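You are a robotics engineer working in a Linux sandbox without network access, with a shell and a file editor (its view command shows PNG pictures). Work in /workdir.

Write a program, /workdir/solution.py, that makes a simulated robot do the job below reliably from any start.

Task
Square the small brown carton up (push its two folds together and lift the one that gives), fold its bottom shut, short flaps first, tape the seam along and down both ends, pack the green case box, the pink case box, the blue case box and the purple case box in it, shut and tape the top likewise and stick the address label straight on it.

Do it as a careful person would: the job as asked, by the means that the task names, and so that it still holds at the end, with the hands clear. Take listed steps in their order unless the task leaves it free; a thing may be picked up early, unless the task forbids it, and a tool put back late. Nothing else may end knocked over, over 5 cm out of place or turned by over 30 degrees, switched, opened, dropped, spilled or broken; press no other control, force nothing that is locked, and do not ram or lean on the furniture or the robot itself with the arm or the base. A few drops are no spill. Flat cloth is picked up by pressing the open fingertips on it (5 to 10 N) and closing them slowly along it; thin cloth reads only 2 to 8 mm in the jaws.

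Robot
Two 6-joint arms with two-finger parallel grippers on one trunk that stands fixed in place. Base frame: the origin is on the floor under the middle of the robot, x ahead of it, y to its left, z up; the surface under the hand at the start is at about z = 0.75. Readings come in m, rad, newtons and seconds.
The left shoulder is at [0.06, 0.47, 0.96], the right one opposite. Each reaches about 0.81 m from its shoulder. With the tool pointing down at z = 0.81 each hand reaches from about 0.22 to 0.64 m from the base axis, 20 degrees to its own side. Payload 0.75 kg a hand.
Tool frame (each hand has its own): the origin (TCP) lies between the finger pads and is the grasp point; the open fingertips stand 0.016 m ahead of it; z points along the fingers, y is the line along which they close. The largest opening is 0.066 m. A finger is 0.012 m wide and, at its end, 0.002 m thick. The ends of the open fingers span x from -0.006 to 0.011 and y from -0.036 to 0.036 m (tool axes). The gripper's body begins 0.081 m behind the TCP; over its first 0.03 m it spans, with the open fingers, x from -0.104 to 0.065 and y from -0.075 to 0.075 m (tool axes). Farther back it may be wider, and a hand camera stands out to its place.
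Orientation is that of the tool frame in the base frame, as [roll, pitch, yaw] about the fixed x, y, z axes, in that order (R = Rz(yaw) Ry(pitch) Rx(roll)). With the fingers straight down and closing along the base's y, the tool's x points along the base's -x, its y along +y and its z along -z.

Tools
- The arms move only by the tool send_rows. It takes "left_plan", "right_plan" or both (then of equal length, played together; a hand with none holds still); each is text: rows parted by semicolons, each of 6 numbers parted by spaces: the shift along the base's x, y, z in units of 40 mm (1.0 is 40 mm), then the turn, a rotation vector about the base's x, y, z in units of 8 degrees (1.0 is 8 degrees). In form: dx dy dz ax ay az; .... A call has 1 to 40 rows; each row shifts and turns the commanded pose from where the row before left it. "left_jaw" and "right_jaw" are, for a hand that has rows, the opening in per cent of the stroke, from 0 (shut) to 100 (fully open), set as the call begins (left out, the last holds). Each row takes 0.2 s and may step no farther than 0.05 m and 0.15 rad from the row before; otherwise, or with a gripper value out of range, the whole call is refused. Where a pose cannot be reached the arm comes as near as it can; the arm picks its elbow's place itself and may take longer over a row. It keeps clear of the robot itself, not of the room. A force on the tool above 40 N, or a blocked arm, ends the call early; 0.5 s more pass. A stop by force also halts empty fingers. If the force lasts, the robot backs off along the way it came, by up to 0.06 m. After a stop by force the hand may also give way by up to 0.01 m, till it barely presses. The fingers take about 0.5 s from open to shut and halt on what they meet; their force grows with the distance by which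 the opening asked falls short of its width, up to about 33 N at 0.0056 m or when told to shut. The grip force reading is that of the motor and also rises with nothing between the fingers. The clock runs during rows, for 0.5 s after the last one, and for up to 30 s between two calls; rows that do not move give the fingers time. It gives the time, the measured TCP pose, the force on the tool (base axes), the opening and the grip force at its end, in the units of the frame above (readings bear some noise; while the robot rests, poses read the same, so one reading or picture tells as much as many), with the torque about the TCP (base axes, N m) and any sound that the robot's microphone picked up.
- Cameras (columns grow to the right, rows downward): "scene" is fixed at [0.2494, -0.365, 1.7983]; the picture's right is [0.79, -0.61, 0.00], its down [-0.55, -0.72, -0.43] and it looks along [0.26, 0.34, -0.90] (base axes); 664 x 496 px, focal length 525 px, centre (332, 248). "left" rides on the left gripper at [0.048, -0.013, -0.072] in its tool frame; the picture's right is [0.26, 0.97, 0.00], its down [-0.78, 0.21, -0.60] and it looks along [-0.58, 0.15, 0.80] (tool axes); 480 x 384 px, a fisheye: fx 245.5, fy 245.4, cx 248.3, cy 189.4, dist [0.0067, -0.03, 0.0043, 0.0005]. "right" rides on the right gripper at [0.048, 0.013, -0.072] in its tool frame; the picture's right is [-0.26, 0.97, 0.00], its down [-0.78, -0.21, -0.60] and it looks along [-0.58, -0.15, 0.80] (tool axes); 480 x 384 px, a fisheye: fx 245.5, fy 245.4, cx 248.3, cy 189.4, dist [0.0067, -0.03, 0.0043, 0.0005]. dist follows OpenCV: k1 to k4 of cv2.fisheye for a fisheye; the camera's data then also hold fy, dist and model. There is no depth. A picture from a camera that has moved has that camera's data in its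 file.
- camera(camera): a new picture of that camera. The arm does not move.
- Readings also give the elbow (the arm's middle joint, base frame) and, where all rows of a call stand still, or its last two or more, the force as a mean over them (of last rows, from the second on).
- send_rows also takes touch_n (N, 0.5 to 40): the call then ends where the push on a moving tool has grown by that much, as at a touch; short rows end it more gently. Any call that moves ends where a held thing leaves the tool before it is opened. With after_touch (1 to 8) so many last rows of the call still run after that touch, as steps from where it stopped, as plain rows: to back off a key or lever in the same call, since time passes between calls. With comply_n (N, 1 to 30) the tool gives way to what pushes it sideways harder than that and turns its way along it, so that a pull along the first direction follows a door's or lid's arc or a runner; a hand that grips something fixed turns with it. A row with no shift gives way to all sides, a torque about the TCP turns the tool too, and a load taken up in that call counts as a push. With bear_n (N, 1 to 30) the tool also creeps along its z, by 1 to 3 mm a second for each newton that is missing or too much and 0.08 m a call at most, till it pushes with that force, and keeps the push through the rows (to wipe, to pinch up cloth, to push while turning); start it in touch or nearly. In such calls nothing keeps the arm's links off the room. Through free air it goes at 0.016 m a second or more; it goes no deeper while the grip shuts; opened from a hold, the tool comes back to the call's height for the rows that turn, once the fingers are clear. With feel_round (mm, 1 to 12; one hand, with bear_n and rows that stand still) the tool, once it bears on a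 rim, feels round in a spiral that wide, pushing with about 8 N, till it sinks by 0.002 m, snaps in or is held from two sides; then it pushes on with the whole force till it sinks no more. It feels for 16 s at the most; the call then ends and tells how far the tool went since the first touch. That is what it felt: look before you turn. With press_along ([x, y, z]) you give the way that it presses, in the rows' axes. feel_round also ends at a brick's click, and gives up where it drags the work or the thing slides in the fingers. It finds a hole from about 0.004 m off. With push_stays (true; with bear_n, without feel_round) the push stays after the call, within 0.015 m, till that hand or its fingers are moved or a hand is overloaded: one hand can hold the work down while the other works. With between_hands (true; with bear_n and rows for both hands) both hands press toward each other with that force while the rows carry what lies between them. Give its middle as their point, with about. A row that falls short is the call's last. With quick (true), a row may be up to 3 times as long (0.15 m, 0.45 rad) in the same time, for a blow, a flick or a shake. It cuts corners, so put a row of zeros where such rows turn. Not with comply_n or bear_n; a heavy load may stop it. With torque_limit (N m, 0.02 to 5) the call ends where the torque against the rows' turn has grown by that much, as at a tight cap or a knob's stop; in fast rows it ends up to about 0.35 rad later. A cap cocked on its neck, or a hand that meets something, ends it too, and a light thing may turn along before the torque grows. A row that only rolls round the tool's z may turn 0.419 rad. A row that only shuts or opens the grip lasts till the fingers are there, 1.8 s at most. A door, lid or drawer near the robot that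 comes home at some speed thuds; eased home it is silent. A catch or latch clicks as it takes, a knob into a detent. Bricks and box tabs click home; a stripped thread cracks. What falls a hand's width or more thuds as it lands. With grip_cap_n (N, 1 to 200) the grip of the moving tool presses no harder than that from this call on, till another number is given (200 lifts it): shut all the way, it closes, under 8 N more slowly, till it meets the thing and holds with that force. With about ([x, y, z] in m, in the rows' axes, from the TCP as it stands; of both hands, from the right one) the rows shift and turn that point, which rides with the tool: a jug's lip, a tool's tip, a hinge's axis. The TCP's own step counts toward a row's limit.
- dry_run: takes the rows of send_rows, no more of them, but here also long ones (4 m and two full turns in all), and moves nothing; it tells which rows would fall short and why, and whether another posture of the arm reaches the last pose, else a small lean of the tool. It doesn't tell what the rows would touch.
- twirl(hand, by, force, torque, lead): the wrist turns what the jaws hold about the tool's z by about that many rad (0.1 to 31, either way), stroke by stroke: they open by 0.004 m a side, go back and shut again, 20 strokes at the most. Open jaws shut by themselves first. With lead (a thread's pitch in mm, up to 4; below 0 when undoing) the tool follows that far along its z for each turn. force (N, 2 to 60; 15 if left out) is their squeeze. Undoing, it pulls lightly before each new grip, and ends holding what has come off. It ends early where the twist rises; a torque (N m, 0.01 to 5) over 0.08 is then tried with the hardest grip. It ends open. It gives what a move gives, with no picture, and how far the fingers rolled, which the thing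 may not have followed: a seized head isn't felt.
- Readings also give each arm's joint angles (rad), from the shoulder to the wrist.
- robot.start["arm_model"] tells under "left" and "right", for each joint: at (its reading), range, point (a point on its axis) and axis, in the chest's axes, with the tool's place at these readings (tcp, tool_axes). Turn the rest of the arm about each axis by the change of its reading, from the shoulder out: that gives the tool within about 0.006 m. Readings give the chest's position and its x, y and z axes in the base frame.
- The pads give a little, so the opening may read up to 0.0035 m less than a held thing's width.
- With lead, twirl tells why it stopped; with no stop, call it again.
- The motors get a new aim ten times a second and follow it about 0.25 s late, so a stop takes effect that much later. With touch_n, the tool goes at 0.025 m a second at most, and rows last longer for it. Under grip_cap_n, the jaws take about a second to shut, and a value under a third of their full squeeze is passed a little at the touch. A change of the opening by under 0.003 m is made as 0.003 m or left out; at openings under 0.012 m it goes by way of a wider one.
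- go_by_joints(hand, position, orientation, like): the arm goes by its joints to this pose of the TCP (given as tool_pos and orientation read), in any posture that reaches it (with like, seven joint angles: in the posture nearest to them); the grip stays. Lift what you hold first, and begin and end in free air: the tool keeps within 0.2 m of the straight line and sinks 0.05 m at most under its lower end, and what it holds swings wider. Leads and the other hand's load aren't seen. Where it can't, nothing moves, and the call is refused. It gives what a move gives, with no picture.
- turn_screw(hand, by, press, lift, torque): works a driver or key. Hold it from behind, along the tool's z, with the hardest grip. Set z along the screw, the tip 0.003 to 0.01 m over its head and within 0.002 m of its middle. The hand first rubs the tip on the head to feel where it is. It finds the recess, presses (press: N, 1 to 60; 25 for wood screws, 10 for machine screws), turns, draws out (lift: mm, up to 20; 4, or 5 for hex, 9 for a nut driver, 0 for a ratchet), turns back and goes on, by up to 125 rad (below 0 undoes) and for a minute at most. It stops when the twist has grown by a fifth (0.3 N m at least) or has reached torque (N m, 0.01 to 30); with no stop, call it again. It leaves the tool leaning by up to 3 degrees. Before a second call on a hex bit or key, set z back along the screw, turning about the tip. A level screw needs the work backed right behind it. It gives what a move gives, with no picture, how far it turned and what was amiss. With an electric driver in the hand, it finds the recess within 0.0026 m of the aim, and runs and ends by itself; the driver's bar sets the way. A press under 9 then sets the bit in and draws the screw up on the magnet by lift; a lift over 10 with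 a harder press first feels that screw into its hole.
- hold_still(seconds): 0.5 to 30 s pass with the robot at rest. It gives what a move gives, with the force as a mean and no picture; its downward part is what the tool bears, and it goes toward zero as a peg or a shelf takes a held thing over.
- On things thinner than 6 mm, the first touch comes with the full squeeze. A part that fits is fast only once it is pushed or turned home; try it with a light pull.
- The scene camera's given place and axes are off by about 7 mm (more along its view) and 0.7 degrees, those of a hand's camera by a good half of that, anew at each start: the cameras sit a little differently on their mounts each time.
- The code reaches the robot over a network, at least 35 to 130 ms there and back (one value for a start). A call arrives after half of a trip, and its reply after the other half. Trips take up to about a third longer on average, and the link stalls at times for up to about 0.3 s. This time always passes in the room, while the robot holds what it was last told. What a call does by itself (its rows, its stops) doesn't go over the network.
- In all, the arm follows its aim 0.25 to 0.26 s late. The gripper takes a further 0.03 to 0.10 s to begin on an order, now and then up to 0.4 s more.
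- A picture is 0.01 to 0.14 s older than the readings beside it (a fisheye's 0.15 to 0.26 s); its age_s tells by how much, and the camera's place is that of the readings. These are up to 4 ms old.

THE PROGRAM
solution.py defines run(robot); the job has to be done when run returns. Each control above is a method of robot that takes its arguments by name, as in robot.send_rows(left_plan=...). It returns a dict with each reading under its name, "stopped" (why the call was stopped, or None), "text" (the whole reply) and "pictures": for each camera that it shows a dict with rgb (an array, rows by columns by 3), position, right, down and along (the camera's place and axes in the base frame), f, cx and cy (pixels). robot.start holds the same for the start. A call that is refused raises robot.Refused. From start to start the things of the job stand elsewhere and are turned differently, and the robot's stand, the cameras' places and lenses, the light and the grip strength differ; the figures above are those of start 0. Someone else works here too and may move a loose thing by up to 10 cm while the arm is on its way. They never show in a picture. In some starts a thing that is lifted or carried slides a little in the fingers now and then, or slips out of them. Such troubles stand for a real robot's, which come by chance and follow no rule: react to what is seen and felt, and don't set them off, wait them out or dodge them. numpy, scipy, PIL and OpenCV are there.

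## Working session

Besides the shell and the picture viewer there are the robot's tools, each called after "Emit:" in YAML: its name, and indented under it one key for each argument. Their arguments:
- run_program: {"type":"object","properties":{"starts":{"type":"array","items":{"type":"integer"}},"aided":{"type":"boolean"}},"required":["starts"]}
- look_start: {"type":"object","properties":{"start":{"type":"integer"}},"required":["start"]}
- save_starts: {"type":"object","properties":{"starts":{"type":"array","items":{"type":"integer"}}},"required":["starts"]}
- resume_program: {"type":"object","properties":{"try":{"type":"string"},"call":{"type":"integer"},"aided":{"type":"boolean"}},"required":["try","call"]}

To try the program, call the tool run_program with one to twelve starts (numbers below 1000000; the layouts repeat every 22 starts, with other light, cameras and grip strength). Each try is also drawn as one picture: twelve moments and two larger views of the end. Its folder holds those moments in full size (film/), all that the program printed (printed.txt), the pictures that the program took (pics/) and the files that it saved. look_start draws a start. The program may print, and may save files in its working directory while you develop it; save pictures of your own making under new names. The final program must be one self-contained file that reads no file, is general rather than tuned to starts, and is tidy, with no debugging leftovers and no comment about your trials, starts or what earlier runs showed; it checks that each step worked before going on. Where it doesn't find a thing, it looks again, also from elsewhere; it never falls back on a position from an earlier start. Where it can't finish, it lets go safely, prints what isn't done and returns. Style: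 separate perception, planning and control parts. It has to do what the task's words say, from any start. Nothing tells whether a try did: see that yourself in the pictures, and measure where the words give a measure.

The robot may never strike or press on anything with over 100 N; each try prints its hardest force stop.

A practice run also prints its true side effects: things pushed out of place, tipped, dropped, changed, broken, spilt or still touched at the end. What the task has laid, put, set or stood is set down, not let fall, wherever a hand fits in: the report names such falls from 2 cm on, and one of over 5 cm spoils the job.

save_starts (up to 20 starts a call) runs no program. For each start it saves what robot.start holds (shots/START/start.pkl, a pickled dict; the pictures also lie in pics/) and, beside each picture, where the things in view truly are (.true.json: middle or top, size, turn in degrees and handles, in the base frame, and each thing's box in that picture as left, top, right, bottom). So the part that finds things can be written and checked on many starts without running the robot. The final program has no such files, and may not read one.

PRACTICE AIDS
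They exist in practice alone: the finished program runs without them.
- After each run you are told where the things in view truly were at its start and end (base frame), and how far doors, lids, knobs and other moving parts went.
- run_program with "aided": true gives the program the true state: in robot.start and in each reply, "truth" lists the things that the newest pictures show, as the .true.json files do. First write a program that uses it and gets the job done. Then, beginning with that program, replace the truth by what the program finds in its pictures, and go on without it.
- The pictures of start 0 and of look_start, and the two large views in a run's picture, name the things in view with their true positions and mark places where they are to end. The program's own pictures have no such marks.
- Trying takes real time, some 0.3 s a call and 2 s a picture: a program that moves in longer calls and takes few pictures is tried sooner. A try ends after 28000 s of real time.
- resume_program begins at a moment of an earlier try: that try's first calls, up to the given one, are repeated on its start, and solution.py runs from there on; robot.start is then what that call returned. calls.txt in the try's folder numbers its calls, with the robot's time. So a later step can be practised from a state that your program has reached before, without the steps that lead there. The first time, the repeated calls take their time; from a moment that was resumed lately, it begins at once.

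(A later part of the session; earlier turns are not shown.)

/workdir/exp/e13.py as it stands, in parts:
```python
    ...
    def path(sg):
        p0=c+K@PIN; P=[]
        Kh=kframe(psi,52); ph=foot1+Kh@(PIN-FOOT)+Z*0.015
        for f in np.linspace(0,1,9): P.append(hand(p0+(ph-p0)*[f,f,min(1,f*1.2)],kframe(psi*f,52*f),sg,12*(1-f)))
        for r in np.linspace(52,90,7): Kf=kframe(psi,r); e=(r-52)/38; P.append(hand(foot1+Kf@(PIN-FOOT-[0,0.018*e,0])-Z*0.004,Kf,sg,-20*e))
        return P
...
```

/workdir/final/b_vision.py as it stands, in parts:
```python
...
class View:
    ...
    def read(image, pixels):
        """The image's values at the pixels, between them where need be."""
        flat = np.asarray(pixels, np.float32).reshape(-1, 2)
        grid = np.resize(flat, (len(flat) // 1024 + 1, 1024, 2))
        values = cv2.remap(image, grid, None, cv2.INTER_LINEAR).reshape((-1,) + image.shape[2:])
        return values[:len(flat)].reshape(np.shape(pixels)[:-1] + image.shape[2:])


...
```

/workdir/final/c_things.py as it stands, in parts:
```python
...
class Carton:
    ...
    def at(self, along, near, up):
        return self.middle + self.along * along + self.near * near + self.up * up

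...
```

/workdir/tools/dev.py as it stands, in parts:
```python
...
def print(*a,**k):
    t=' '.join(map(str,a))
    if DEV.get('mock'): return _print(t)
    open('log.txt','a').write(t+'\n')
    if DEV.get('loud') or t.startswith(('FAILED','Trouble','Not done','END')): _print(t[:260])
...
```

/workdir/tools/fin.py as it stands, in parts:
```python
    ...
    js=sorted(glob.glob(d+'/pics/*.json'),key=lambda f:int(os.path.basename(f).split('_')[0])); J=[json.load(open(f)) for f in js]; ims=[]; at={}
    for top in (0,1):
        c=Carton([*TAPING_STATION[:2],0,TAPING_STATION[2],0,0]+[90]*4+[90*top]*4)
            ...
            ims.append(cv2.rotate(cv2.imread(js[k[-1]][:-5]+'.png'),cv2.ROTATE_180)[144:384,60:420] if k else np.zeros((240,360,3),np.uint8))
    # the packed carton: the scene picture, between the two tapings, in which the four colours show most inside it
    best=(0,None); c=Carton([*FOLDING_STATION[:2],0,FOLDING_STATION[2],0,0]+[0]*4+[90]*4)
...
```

```bash
cd /workdir && cat runs/110_start63/log.txt | cut -c1-160 | grep -v "heard" | head -120; cat runs/110_start63/printed.txt | cut -c1-400 | tail
```

```text
    est [ 432 -319  756] yaw 0.2 roll -90 sh -88.0 up [0 0 0 0]
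== survey #39 t57
    est [ 432 -318  756] yaw 0.4 roll -90 sh -88.0 up [0 0 0 0]
== clear_blue #43 t65
    est [ 431 -318  756] yaw 0.5 roll -90 sh -88.0 up [0 0 0 0]
== clear_blue2 #60 t95
    est [ 432 -318  756] yaw 0.5 roll -90 sh -88.0 up [0 0 0 0]
== clear_pink #77 t123
    est [ 406 -224  756] yaw 0.4 roll -90 sh -88.0 up [0 0 0 0]
== flat #88 t144
    est [ 406 -224  756] yaw 0.4 roll -90 sh -88.0 up [0 0 0 0]
== clear_green #105 t173
    est [ 406 -225  756] yaw 0.4 roll -90 sh -88.0 up [0 0 0 0]
== clear_green2 #122 t205
   #126 look scene pur!
    est [ 406 -225  756] yaw 0.4 roll -90 sh -88.0 up [0 0 0 0]
== clear_purple #134 t222
    est [ 407 -225  756] yaw 0.4 roll -90 sh -88.0 up [0 0 0 0]
== clear_purple2 #153 t250
    est [ 407 -225  756] yaw 0.4 roll -90 sh -88.0 up [0 0 0 0]
== clear_purple3 #170 t284
   #174 look right car!
    est [ 372 -133  839] yaw -17.2 roll -90 sh -4.5 up [0 0 0 0]
== square #192 t342
   #194 look right fee! car! blu! gre! pin! pur!
    est [ 389 -117  885] yaw -3.5 roll 0 sh -4.4 up [1 1 0 1]
== stand #204 t374
    est [ 388 -115  886] yaw -2.8 roll 0 sh -1.9 up [83 -1 83 -2]
== bottom_short #230 t436
    est [ 389 -115  886] yaw -4.1 roll 0 sh -1.0 up [88 36 86 -2]
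== bottom_fork #255 t492
    est [ 388 -116  886] yaw -4.8 roll 0 sh -0.3 up [88 52 88 53]
== bottom_long #274 t545
    est [ 431 -158  886] yaw 56.3 roll 0 sh -2.0 up [89 52 88 53]
== slide_to_bottom_tape #308 t602
   #313 look right gun!
    est [ 431 -158  886] yaw 56.4 roll 0 sh -2.1 up [89 52 88 53]
== gun #320 t625
    est [ 431 -159  886] yaw 56.5 roll 0 sh -2.1 up [90 90 90 89]
== bottom_tape #379 t714
    est [ 431 -160  886] yaw 56.6 roll 0 sh -2.1 up [90 90 90 89]
== gun_back #394 t751
   tape scene top 1.0
   tape left 0 0.062
   tape left top 1.0
   tape right 2 0.06
   tape right top None
    est [ 431 -161  886] yaw 56.6 roll 0 sh -2.5 up [90 90 90 89]
== bottom_inspect #404 t770
    est [403  48 886] yaw 1.2 roll 0 sh -2.5 up [90 90 90 89]
== slide_to_flip #434 t829
    est [395  50 804] yaw 0.5 roll 0 sh 1.0 up [ 0 -2  1  1]
== flip #465 t890
    est [395  49 804] yaw 0.5 roll 0 sh 1.0 up [ 0 -2  1  1]
== green #485 t929
    est [395  49 804] yaw 0.4 roll 0 sh 1.0 up [ 0 -2  1  1]
== pink #507 t969
    est [399  45 804] yaw 0.8 roll 0 sh 1.0 up [ 0 -2  1  1]
== blue #529 t1008
    est [399  45 804] yaw 0.8 roll 0 sh 1.0 up [ 0 -2  1  1]
== purple #550 t1045
    est [ 396 -109  804] yaw -4.0 roll 0 sh 2.5 up [ 4 -4  1  1]
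== slide_to_top_short #574 t1093
    est [ 396 -104  804] yaw -4.0 roll 0 sh 2.0 up [75 -6 78  0]
== top_short #600 t1148
    est [ 395 -104  804] yaw -4.1 roll 0 sh 2.2 up [86 36 87  0]
== top_fork #625 t1203
    est [ 398 -110  804] yaw -3.6 roll 0 sh 2.5 up [88 52 88 53]
== top_long #646 t1259
    est [ 431 -160  804] yaw 54.3 roll 0 sh 2.3 up [88 52 89 53]
== slide_to_top_tape #678 t1314
   #680 look right gun!
   #683 look right gun!
    est [ 431 -160  804] yaw 54.3 roll 0 sh 2.3 up [88 52 89 53]
== gun2 #690 t1338
    est [ 432 -161  804] yaw 54.5 roll 0 sh 2.3 up [90 90 90 90]
== top_tape #752 t1427
    est [ 432 -161  804] yaw 54.5 roll 0 sh 2.3 up [90 89 90 89]
== gun_back2 #768 t1463
   tape scene top 1.0
   tape left 0 0.084
   tape left top 1.0
   tape right 2 0.084
   tape right top None
    est [ 432 -161  804] yaw 54.4 roll 0 sh 2.1 up [90 89 90 89]
== top_inspect #778 t1482
    est [ 432 -161  804] yaw 54.3 roll 0 sh 2.1 up [90 89 90 89]
== peel #800 t1514
    est [ 432 -161  804] yaw 54.3 roll 0 sh 2.1 up [90 89 90 89]
== label #826 t1562
    est [ 431 -159  804] yaw 54.2 roll 0 sh 2.2 up [90 89 90 89]
== label_inspect #828 t1562
The job is done.
END #828 t1562 skew -0.4
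END #828 t1562 skew -0.4
```

```bash
cd /workdir && cat final/c_things.py
```

```text
# ---- The things of the job; the numbers of each begin with x, y, height and yaw ----------

CARD = 0.0035
HALF_LENGTH, HALF_WIDTH = 0.120, 0.085
LONG_RIM, SHORT_RIM = 0.0505, 0.047
FLAP = 0.085
TOP, END = LONG_RIM + CARD, HALF_LENGTH + CARD
LEFT, NEAR, RIGHT, FAR = range(4)
CARTON_NUMBERS = {'place': [0, 1], 'lift': 2, 'yaw': 3, 'roll': 4, 'shear': 5, 'upper': [6, 7, 8, 9],
                  'short': [6, 8], 'long': [7, 9], 'lower': [10, 11, 12, 13]}
FLAT_CARTON = [0, 0, 0, 0, -90, -88] + [0] * 8
FOLDS = ((0, 0, 0), (40, 0, 0), (78, 0, 0), (87, 20, 0), (87, 45, 0), (87, 54, 25), (88, 54, 54), (90, 90, 90))
BOX = np.array([0.100, 0.054, 0.038])
COLOURS = ('green', 'pink', 'blue', 'purple')
LABEL = np.array([0.114, 0.076])
LABEL_ON_FEEDER = np.array([-0.026, 0.0, 0.0752])
PINCH_DEPTH = 0.013


class Carton:
    """The carton, from x, y, lift, yaw, roll, shear and the angles of its four upper and four lower flaps.

    At roll 0 it stands on an end, its long way along the yawed y axis. At roll -90 it lies on a long wall with
    the 'upper' flaps toward the robot. Shear is 0 when it is square and -88 when it is flat. A flap is at 0 in
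    line with its wall and at 90 when shut. The lowest point is `lift` above the table."""

    def __init__(self, numbers):
        self.numbers = np.array(numbers, float)
        x, y, lift, self.yaw, self.roll, self.shear = self.numbers[:6]
        self.upper, self.lower = self.numbers[6:10], self.numbers[10:]
        self.along, self.near, self.up = (rz(self.yaw) @ ry(self.roll) @ np.column_stack([Y, -X, Z])).T
        side, end = self.along, self.near * cos(self.shear) - self.along * sin(self.shear)
        end_out = self.along * cos(self.shear) + self.near * sin(self.shear)
        walls = np.array([side * HALF_LENGTH, end * HALF_WIDTH, -side * HALF_LENGTH, -end * HALF_WIDTH])
        out, halves = np.array([end_out, self.near, -end_out, -self.near]), np.roll(walls, -1, 0)
        rims = np.array([[SHORT_RIM], [LONG_RIM]] * 2) * self.up
        panels = [np.stack([walls - halves - rims + out * CARD / 2, 2 * halves, 2 * rims], 1)]
        halves = halves * (1 - 0.003 / np.linalg.norm(halves, axis=1, keepdims=True))
        for way, angles in ((1, self.upper), (-1, self.lower)):
            c, s = np.cos(np.radians(angles))[:, None], np.sin(np.radians(angles))[:, None]
            corner = walls - halves + way * rims + (out * c + way * self.up * s) * CARD / 2
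            panels.append(np.stack([corner, 2 * halves, FLAP * (way * self.up * c - out * s)], 1))
        shape = Shape(np.concatenate(panels), ['card'] * 12, [CARD] * 12)
        heights = shape.panels[:, :, 2]
        lowest = (heights[:, 0] + np.minimum(heights[:, 1:], 0).sum(1) - np.abs(shape.normals[:, 2]) * CARD / 2).min()
        self.middle = np.array([x, y, TABLE + lift - lowest])
        self.shape = shape.placed(self.middle, np.eye(3))
        self.hinges, self.out = self.middle + walls + rims, out

    @property
    def is_flat(self):
        return self.shear < -80

    def at(self, along, near, up):
        return self.middle + self.along * along + self.near * near + self.up * up

    def on_flap(self, flap, angle, radius, gap=0.0):
        """The point over the middle of an upper flap's outer face, were it at that angle, and the face's normal."""
        normal = self.out[flap] * cos(angle) + self.up * sin(angle)
        return self.hinges[flap] + radius * (self.up * cos(angle) - self.out[flap] * sin(angle)) + (CARD + gap) * normal, normal

    def but(self, **changes):
        """The same carton with some of its numbers changed."""
        numbers = self.numbers.copy()
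        for name, value in changes.items():
            numbers[CARTON_NUMBERS[name]] = value
        return Carton(numbers)

    def turned_over(self):
        return self.but(roll=0, shear=-self.shear, upper=self.lower[[0, 3, 2, 1]], lower=self.upper[[0, 3, 2, 1]])

    def after_mishap(self):
        """This state, and the others in which a step that went wrong may have left it."""
        states = [self]
        if self.numbers[6:].max() < 20:
            states += [self.but(roll=-90, shear=shear) for shear in (-88, -70, -50, -25, 0)] + [self.but(roll=0, shear=0)]
        for shut in (self, self.turned_over()):
            if shut.upper.min() > 85 and shut.lower.max() < 20:
                states += [shut.but(roll=roll) for roll in (0, -90, 90)] + [shut.turned_over()]
        if not self.roll:
            states += [self.but(upper=(short, near, short, far)) for short, near, far in FOLDS]
        return states


def carton_doubt(**doubts):
    doubt = np.zeros(14)
    for name, value in doubts.items():
        doubt[CARTON_NUMBERS[name]] = value
    return doubt


def carton_shape(numbers):
    return Carton(numbers).shape


def rigid_pose(numbers):
    """The pose of a rigid thing, from x, y, z, yaw, pitch and roll."""
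    return np.array(numbers[:3]), rz(numbers[3]) @ ry(numbers[4]) @ rx(numbers[5])


def rigid_numbers(pose):
    return np.r_[pose[0], Rotation.from_matrix(pose[1]).as_euler('ZYX', degrees=True)]


def rigid(shape):
    return lambda numbers: shape.placed(*rigid_pose(numbers))


def box_size(width):
    """A box's frame has x along its length; its seventh number is its width, which tells what side it lies on."""
    return np.array([BOX[0], width, BOX[1] + BOX[2] - width])


def box_shape(colour, numbers):
    return Shape.block((0, 0, 0), box_size(numbers[6]), colour).placed(*rigid_pose(numbers))


def resting_box(x, y, yaw, width, pitch=0):
    """The numbers of a box on the table; at pitch 90 it stands on end."""
    return np.array([x, y, TABLE + box_size(width)[0 if pitch else 2] / 2, yaw, pitch, 0, width])


# The tape gun's frame has its origin in the roller; the handle lies along -x, and the tape runs under -y.
GUN_ROLL = np.array([-0.105, 0.0595, 0.0])
GUN_HANDLE = np.array([-0.230, 0.034, 0.0])
GUN_HEIGHT = TABLE + 0.029
GUN = Shape.joined([Shape.drum(GUN_ROLL, 0.054, 0.048, 'tape', 18), Shape.drum(GUN_ROLL, 0.038, 0.050, 'red'),
                    Shape.block(GUN_HANDLE, (0.127, 0.019, 0.029), 'red'), Shape.drum((0, 0, 0), 0.0115, 0.052, 'dark', 8)])
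LABEL_SHAPE = Shape([([*-LABEL / 2, 0], LABEL[0] * X, LABEL[1] * Y)], ['white'], [0])
FEEDER = Shape.joined([Shape.block((0.0045, 0, 0.0368), (0.107, 0.118, 0.0736), 'slate'),
                       LABEL_SHAPE.placed(LABEL_ON_FEEDER, np.eye(3))])
BUILD = {'carton': carton_shape, 'gun': rigid(GUN), 'feeder': rigid(FEEDER),
         **{colour: functools.partial(box_shape, colour) for colour in COLOURS}}


def hanging_label():
    """The label as it droops from the fingers that pinch its end."""
    strips = [ry(slope) @ X * LABEL[0] / 6 for slope in (16, 24, 30, 36, 40, 43)]
    first = np.array([*-LABEL / 2, 0]) + (X - unit(strips[0])) * PINCH_DEPTH
    return Shape([(first + sum(strips[:k]), strip, LABEL[1] * Y) for k, strip in enumerate(strips)], ['white'] * 6, [0] * 6)


def fit_held(view, shape, pose, pivot, doubt, backdrop=None):
    """The pose of a held thing as a hand's camera shows it, or None. It may have shifted and turned about the
    pivot as far as `doubt` tells (both in its own frame); most of all it may have swung about its y.
    A backdrop is a shape whose place is known, against which the view is set right."""
    def moved(numbers):
        axes = turn(np.radians(numbers[3:]))
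        return pose[0] + pose[1] @ (pivot + numbers[:3] - axes @ pivot), pose[1] @ axes

    models = {'held': (lambda numbers: shape.placed(*moved(numbers)), np.zeros(6), np.arange(6))}
    if backdrop is not None:
        models['backdrop'] = (lambda _: backdrop, [], np.arange(0))
    covariance = np.diag(np.r_[PICTURE_DOUBT[view.camera] * (0.33 if backdrop is None else 1.5), doubt] ** 2)
    reaches = (26, 18, 12, 8, 5, 4) if backdrop is None else (12, 8, 5, 3, 3)
    fits = [Fit(view, models, np.zeros(12), covariance, reaches, np.r_[np.zeros(9), Y * swing * doubt[4]]) for swing in (0, -1, 1)]
    best = max(fits, key=lambda fit: fit.match('held') * fit.agreed['held'])
    return moved(best.numbers('held')) if best.agreed['held'] >= 12 and best.match('held') > 0.2 else None


def label_pose(feeder):
    return compose(rigid_pose(feeder), (LABEL_ON_FEEDER, np.eye(3)))


def label_on_feeder(view, feeder):
    """Tells whether the view shows the label on the feeder's dark top."""
    place, axes = label_pose(feeder)
    spots = [(x, y, 0) for x in np.linspace(0, 0.045, 10) for y in np.linspace(-0.03, 0.03, 13)]
    return view.read(view.like('white'), view.project(place + np.array(spots) @ axes.T)).mean() > 0.3


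def box_inside(view, carton, colour):
    """Where in the open carton (along, near) a view from above shows that box, or None."""
    spots = np.array(list(itertools.product(np.arange(-0.114, 0.115, 0.004), np.arange(-0.08, 0.081, 0.004))))
    points = carton.at(0, 0, BOX[2] - SHORT_RIM) + spots @ [carton.along, carton.near]
    place, pixels = view.pose()[0], view.project(points)
    far = np.linalg.norm(points - place, axis=1)
    unhidden = view.shows(pixels) & (carton.shape.cast(place, (points - place) / far[:, None])[0] > far)
    found = spots[unhidden & (view.read(view.like(colour), pixels) > 0.5)]
    return found.mean(0) if len(found) >= 25 else None


def tape_on(view, carton, face):
    """How much tape the view shows on the carton's top or on an end wall (LEFT, RIGHT): the share of the seam that
    it covers, or how far it reaches down. None if the place is hidden. Tape is what differs from the card beside it."""
    if face == 'top':
        line = np.array([carton.at(along, 0, TOP) for along in np.arange(-0.11, 0.111, 0.004)])
        normal = carton.up
    else:
        normal, depths = carton.out[face], np.arange(0.010, 0.085, 0.002)
        line = carton.hinges[face] + normal * CARD + carton.up * (TOP - SHORT_RIM - depths[:, None])
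    across = np.array([-0.044, -0.036, 0.036, 0.044, *np.linspace(-0.017, 0.017, 8)])[:, None] * carton.near
    pixels = view.project(line[:, None] + across)
    usable = (view.shows(pixels) & (view.read(view.like('dark'), pixels) < 0.5)).all(1)
    usable &= view.read(view.like('card'), pixels[:, :4]).mean(1) > 0.4
    if unit(view.pose()[0] - line.mean(0)) @ normal < 0.25 or usable.mean() < 0.7:
        return None
    hue, light = view.read(view.hue, pixels[usable]), view.read(view.light, pixels[usable])
    contrast = (np.linalg.norm(hue[:, 4:].mean(1) - hue[:, :4].mean(1), axis=1)
                + np.maximum(0, np.log(light[:, 4:].mean(1) / light[:, :4].max(1))))
    if face == 'top':
        return (contrast > 0.15).mean()
    bare = contrast < max(0.13, 0.45 * np.median(contrast[:8]))
    return np.r_[0, depths[usable]][np.r_[bare[:-1] & bare[1:], bare[-1], True].argmax()]


# ---- What is known -----------------------------------------------------------------------

# A wall stands to the right, no nearer than this, and at least so far beyond the tape gun.
NEAREST_WALL, WALL_BEYOND_GUN = -0.61, 0.18
JOINT_DOUBT = np.radians([1.2, 0.7, 0.9, 3.0, 2.0, 3.0])
JOINT_DRIFT = math.radians(0.05)
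MOUNT_DOUBT = np.r_[np.radians([0.45] * 3), [0.004] * 3]
SCENE_DOUBT = np.r_[np.radians([0.7] * 3), [0.009] * 3]
PICTURE_DOUBT = {'left': np.r_[np.radians([0.3] * 3), [0.0015] * 3], 'scene': np.r_[np.radians([0.03] * 3), [0.0005] * 3]}
PICTURE_DOUBT['right'] = PICTURE_DOUBT['left']
HEAD_START = 80


class World:
    """One estimate, as a Kalman filter, of the joints' offsets, the cameras' mounts and the things' numbers."""

    def __init__(self):
        self.mean, self.covariance = np.zeros(0), np.zeros((0, 0))
        self.slots, self.things, self.whites, self.rim, self.fallen, self.wall = {}, {}, {}, None, set(), NEAREST_WALL
        self._add('scene', np.zeros(6), SCENE_DOUBT)
        for hand in HANDS:
            self._add(hand, np.zeros(12), np.r_[JOINT_DOUBT, MOUNT_DOUBT])

    def _add(self, name, values, doubt):
        self.slots[name] = len(self.mean) + np.arange(len(values))
        self.mean = np.r_[self.mean, values]
        self.covariance = block_diag(self.covariance, np.diag(np.square(doubt)))

    def forget(self, name):
        if self.things.pop(name, None):
            kept = np.delete(np.arange(len(self.mean)), self.slots.pop(name))
            self.mean, self.covariance = self.mean[kept], self.covariance[np.ix_(kept, kept)]
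            self.slots = {other: np.searchsorted(kept, slot) for other, slot in self.slots.items()}

    def expect(self, name, numbers, doubt):
        """Sets a thing's numbers anew, each with how far it may be off (0: not at all)."""
        self.forget(name)
        free = np.flatnonzero(doubt)
        self.things[name] = (np.array(numbers, float), free)
        self._add(name, np.array(numbers, float)[free], np.array(doubt, float)[free])

    def __contains__(self, name):
        return name in self.things

    def __getitem__(self, name):
        numbers, free = self.things[name]
        numbers = numbers.copy()
        numbers[free] = self.mean[self.slots[name]]
        return numbers

    def doubt(self, name):
        numbers, free = self.things[name]
        doubt = np.zeros(len(numbers))
        doubt[free] = np.sqrt(np.diag(self.covariance)[self.slots[name]])
        return doubt

    def shape(self, name):
        return BUILD[name](self[name])

    def offsets(self, hand):
        """What has to be added to an arm's joint readings."""
        return self.mean[self.slots[hand][:6]]

    def unsure(self, hand):
        """The greatest doubt, in degrees, that is left about an arm's offsets."""
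        return math.degrees(math.sqrt(np.diag(self.covariance)[self.slots[hand][:6]].max()))

    def view(self, camera, picture, joints=None):
        """The picture at the camera's estimated pose. Its `lever` tells how that pose hangs on the estimate."""
        u, _, vt = np.linalg.svd(np.column_stack([picture['right'], picture['down'], picture['along']]))
        place, axes, own = np.array(picture['position'], float), u @ vt, self.mean[self.slots[camera]]
        if camera == 'scene':
            place, axes, lever = place + own[3:], turn(own[:3]) @ axes, np.eye(6)
        else:
            read_at, read_axes = fk(camera, joints)
            (at, tool), points, joint_axes = chain(camera, joints + own[:6])
            place = at + tool @ (read_axes.T @ (place - read_at) + own[9:])
            axes = tool @ turn(own[6:9]) @ read_axes.T @ axes
            lever = np.hstack([np.vstack([joint_axes.T, np.cross(joint_axes, place - points).T]), block_diag(tool, tool)])
        view = View(picture, (place, axes), self.whites.get(camera))
        view.camera, view.lever = camera, lever
        self.whites[camera] = view.white
        if camera == 'scene':
            self.rim = table_rim(view) if self.rim is None else self.rim
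            view.discount(self.rim)
        return view

    def _fit(self, view, names, reaches=None, start=None):
        """A fit of those things to the view; also how its unknowns hang on the estimate, and their covariance."""
        link = np.zeros((6, len(self.mean)))
        link[:, self.slots[view.camera]] = view.lever
        slots = np.concatenate([self.slots[name] for name in names])
        link = np.vstack([link, np.eye(len(self.mean))[slots]])
        covariance = link @ self.covariance @ link.T
        covariance[:6, :6] += np.diag(PICTURE_DOUBT[view.camera] ** 2)
        if reaches is None:
            unsure = view.focal[0] * math.sqrt(np.trace(covariance[:3, :3])) > 6 or max(self.doubt(n)[4:].max() for n in names) > 3.5
            reaches = ((24, 16) if unsure else ()) + (12, 8, 5, 3, 3)
        mean = np.r_[np.zeros(6), self.mean[slots]]
        models = {name: (BUILD[name], self[name], self.things[name][1]) for name in names}
        state = np.concatenate([view.fix] + [(start or {}).get(n, self[n])[self.things[n][1]] for n in names])
        return Fit(view, models, mean, covariance, reaches, state), link, covariance

    def _take(self, fit, link, before):
        gain = self.covariance @ link.T @ np.linalg.inv(before)
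        self.mean = self.mean + gain @ (fit.state - fit.mean)
        self.covariance = self.covariance - gain @ (before - fit.covariance) @ gain.T

    def _slid(self, view, name):
        """The thing's numbers, with its place and yaw searched for as widely as they are in doubt."""
        numbers, doubt, shape = self[name], self.doubt(name), self.shape(name)
        middle = np.r_[numbers[:2], shape.panels[:, 0, 2].mean()]
        if doubt[:2].max() > min(0.007, 0.025 * norm(middle - view.pose()[0])):
            numbers[[0, 1, 3]] += slide_to_fit(view, shape, middle, 2.5 * doubt[:2].max(), min(90, 2.5 * doubt[3]))
        return numbers

    def learn(self, view):
        """Takes in a view. Gives for each thing True (seen), False (not where it should be) or None (hidden)."""
        verdict, names = {}, list(self.things)
        if view.camera in HANDS:
            self.covariance[self.slots[view.camera][:6], self.slots[view.camera][:6]] += JOINT_DRIFT ** 2
        start = {name: self._slid(view, name) for name in names}
        while names:
            fit, link, before = self._fit(view, names, start=start)
            doubtful = [name for name in names if fit.match(name) < 0.5 and fit.shown[name]]
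            if not doubtful:
                verdict.update({name: fit.agreed[name] >= 14 or None for name in names})
                self._take(fit, link, before)
                view.fix = fit.state[:6].copy()
                break
            if max(fit.agreed[name] * (name not in doubtful) for name in names) < 40:
                doubtful = [min(doubtful, key=fit.match)]
            verdict.update({name: False if fit.shown[name] >= 20 else None for name in doubtful})
            names = [name for name in names if name not in doubtful]
        return verdict

    def best_guess(self, view, name, guesses, doubt):
        """Fits each guess at a thing's numbers to the view; gives the best numbers, or None if none will do."""
        trial, best, numbers = copy.deepcopy(self), 0.0, None
        for guess in guesses:
            trial.expect(name, guess, doubt)
            fit = trial._fit(view, [name], (10, 6, 4, 3), {name: trial._slid(view, name)})[0]
            score = fit.match(name) ** 3 * fit.agreed[name]
            if score > best and fit.match(name) > 0.65 and fit.agreed[name] >= 20:
                best, numbers = score, fit.numbers(name)
        return numbers

    def recognise(self, views, states, spread):
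        """Fits each state of the carton to the views, letting its place be off by about `spread`. Gives the best
        one's index, and all of them as they were fitted. The first state is taken to be the likeliest."""
        merits, fitted = np.r_[HEAD_START, np.zeros(len(states) - 1)], []
        for k, state in enumerate(states):
            trial, lying = copy.deepcopy(self), bool(state.roll)
            trial.expect('carton', state.numbers, carton_doubt(place=spread, yaw=400 * spread, shear=3 + 5 * lying, upper=8 * (not lying)))
            for view in views:
                fit, link, before = trial._fit(view, ['carton'], start={'carton': trial._slid(view, 'carton')})
                trial._take(fit, link, before)
                merits[k] += fit.merit
            fitted.append(Carton(trial['carton']))
        return merits.argmax(), fitted

    def find(self, view, name):
        """Looks all over a view for a thing that lies on the table. Tells whether it was found."""
        if name == 'carton':
            last = Carton(self[name] if name in self else FLAT_CARTON)
            doubt = np.maximum(carton_doubt(place=0.04, yaw=14), self.doubt(name) if name in self else 0)
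            guesses = [last.but(place=at[:2], yaw=last.yaw + swing).numbers for swing in (0, -50, 50)
                       for at in patches(view, 'card', last.middle[2], 0.20, 1)]
        elif name == 'gun':
            doubt = [0.007, 0.007, 0, 10, 0, 0]
            guesses = [[*(at - rz(yaw) @ GUN_ROLL)[:2], GUN_HEIGHT, yaw, 0, 0] for yaw in range(0, 360, 20)
                       for at in patches(view, 'tape', TABLE + 0.05, 0.08, 1, 'red')]
        elif name == 'feeder':
            doubt = [0.018, 0.018, 0, 10, 0, 0]
            guesses = [[*at[:2], TABLE, yaw, 0, 0] for at in patches(view, 'slate', TABLE + 0.07, 0.10, 5, 'white')
                       for yaw in (-20, 20)]
        else:
            doubt = [0.016, 0.016, 0, 40, 0, 0]
            guesses = [resting_box(*at[:2], 0, BOX[1]) for at in patches(view, name, TABLE + 0.035, 0.06, 3, 'white')]
            if name in self.fallen:
                doubt[2] = 0.005
                guesses += [resting_box(*at[:2], *side) for side in ((0, BOX[1], 0), (0, BOX[2], 0), (180, BOX[1], 90))
                            for at in patches(view, name, resting_box(0, 0, *side)[2], 0.06, 2)]
        numbers = self.best_guess(view, name, guesses, doubt)
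        if numbers is not None:
            self.expect(name, numbers, doubt)
        return numbers is not None
```

```bash
cd /workdir && python3 - <<'EOF'
s=open('tools/fin.py').read()
a=s.index("    for top in (0,1):"); b=s.index("    # the packed carton")
s=s[:a]+'''    word=''.join('S' if 'scene' in os.path.basename(f) else 'L' if 'left' in os.path.basename(f) else 'G' if j['position'][1]<-.3 and i>25 and j['along'][1]<.35 else 'R' for i,(f,j) in enumerate(zip(js,J)))
    found={}
    for m in re.finditer('GS{2,}(L+)(R+)',word):
        found.setdefault(int(J[m.end(1)-1]['position'][2]<1.05),[]).append(m)
    print(d.split('start')[-1],'inspections',{k:len(v) for k,v in found.items()})
    for top in (0,1):
        for g in (1,2):
            k=found[top][-1].end(g)-1 if top in found else None
            if k: at[top]=k
            ims.append(cv2.rotate(cv2.imread(js[k][:-5]+'.png'),cv2.ROTATE_180)[144:384,60:420] if k else np.zeros((240,360,3),np.uint8))
'''+s[b:]
open('tools/fin.py','w').write(s)
EOF
python3 tools/fin.py 110; awk 'length>130 {print FILENAME":"FNR": "length}' final/*.py | wc -l; awk 'length>120' final/*.py | wc -l
```

```text
47 inspections {0: 1, 1: 1}
59 inspections {0: 1, 1: 1}
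60 inspections {0: 1, 1: 1}
61 inspections {0: 1, 1: 1}
62 inspections {0: 1, 1: 1}
63 inspections {0: 1, 1: 1}
64 inspections {0: 1, 1: 1}
65 inspections {0: 1, 1: 1}
20
70
```

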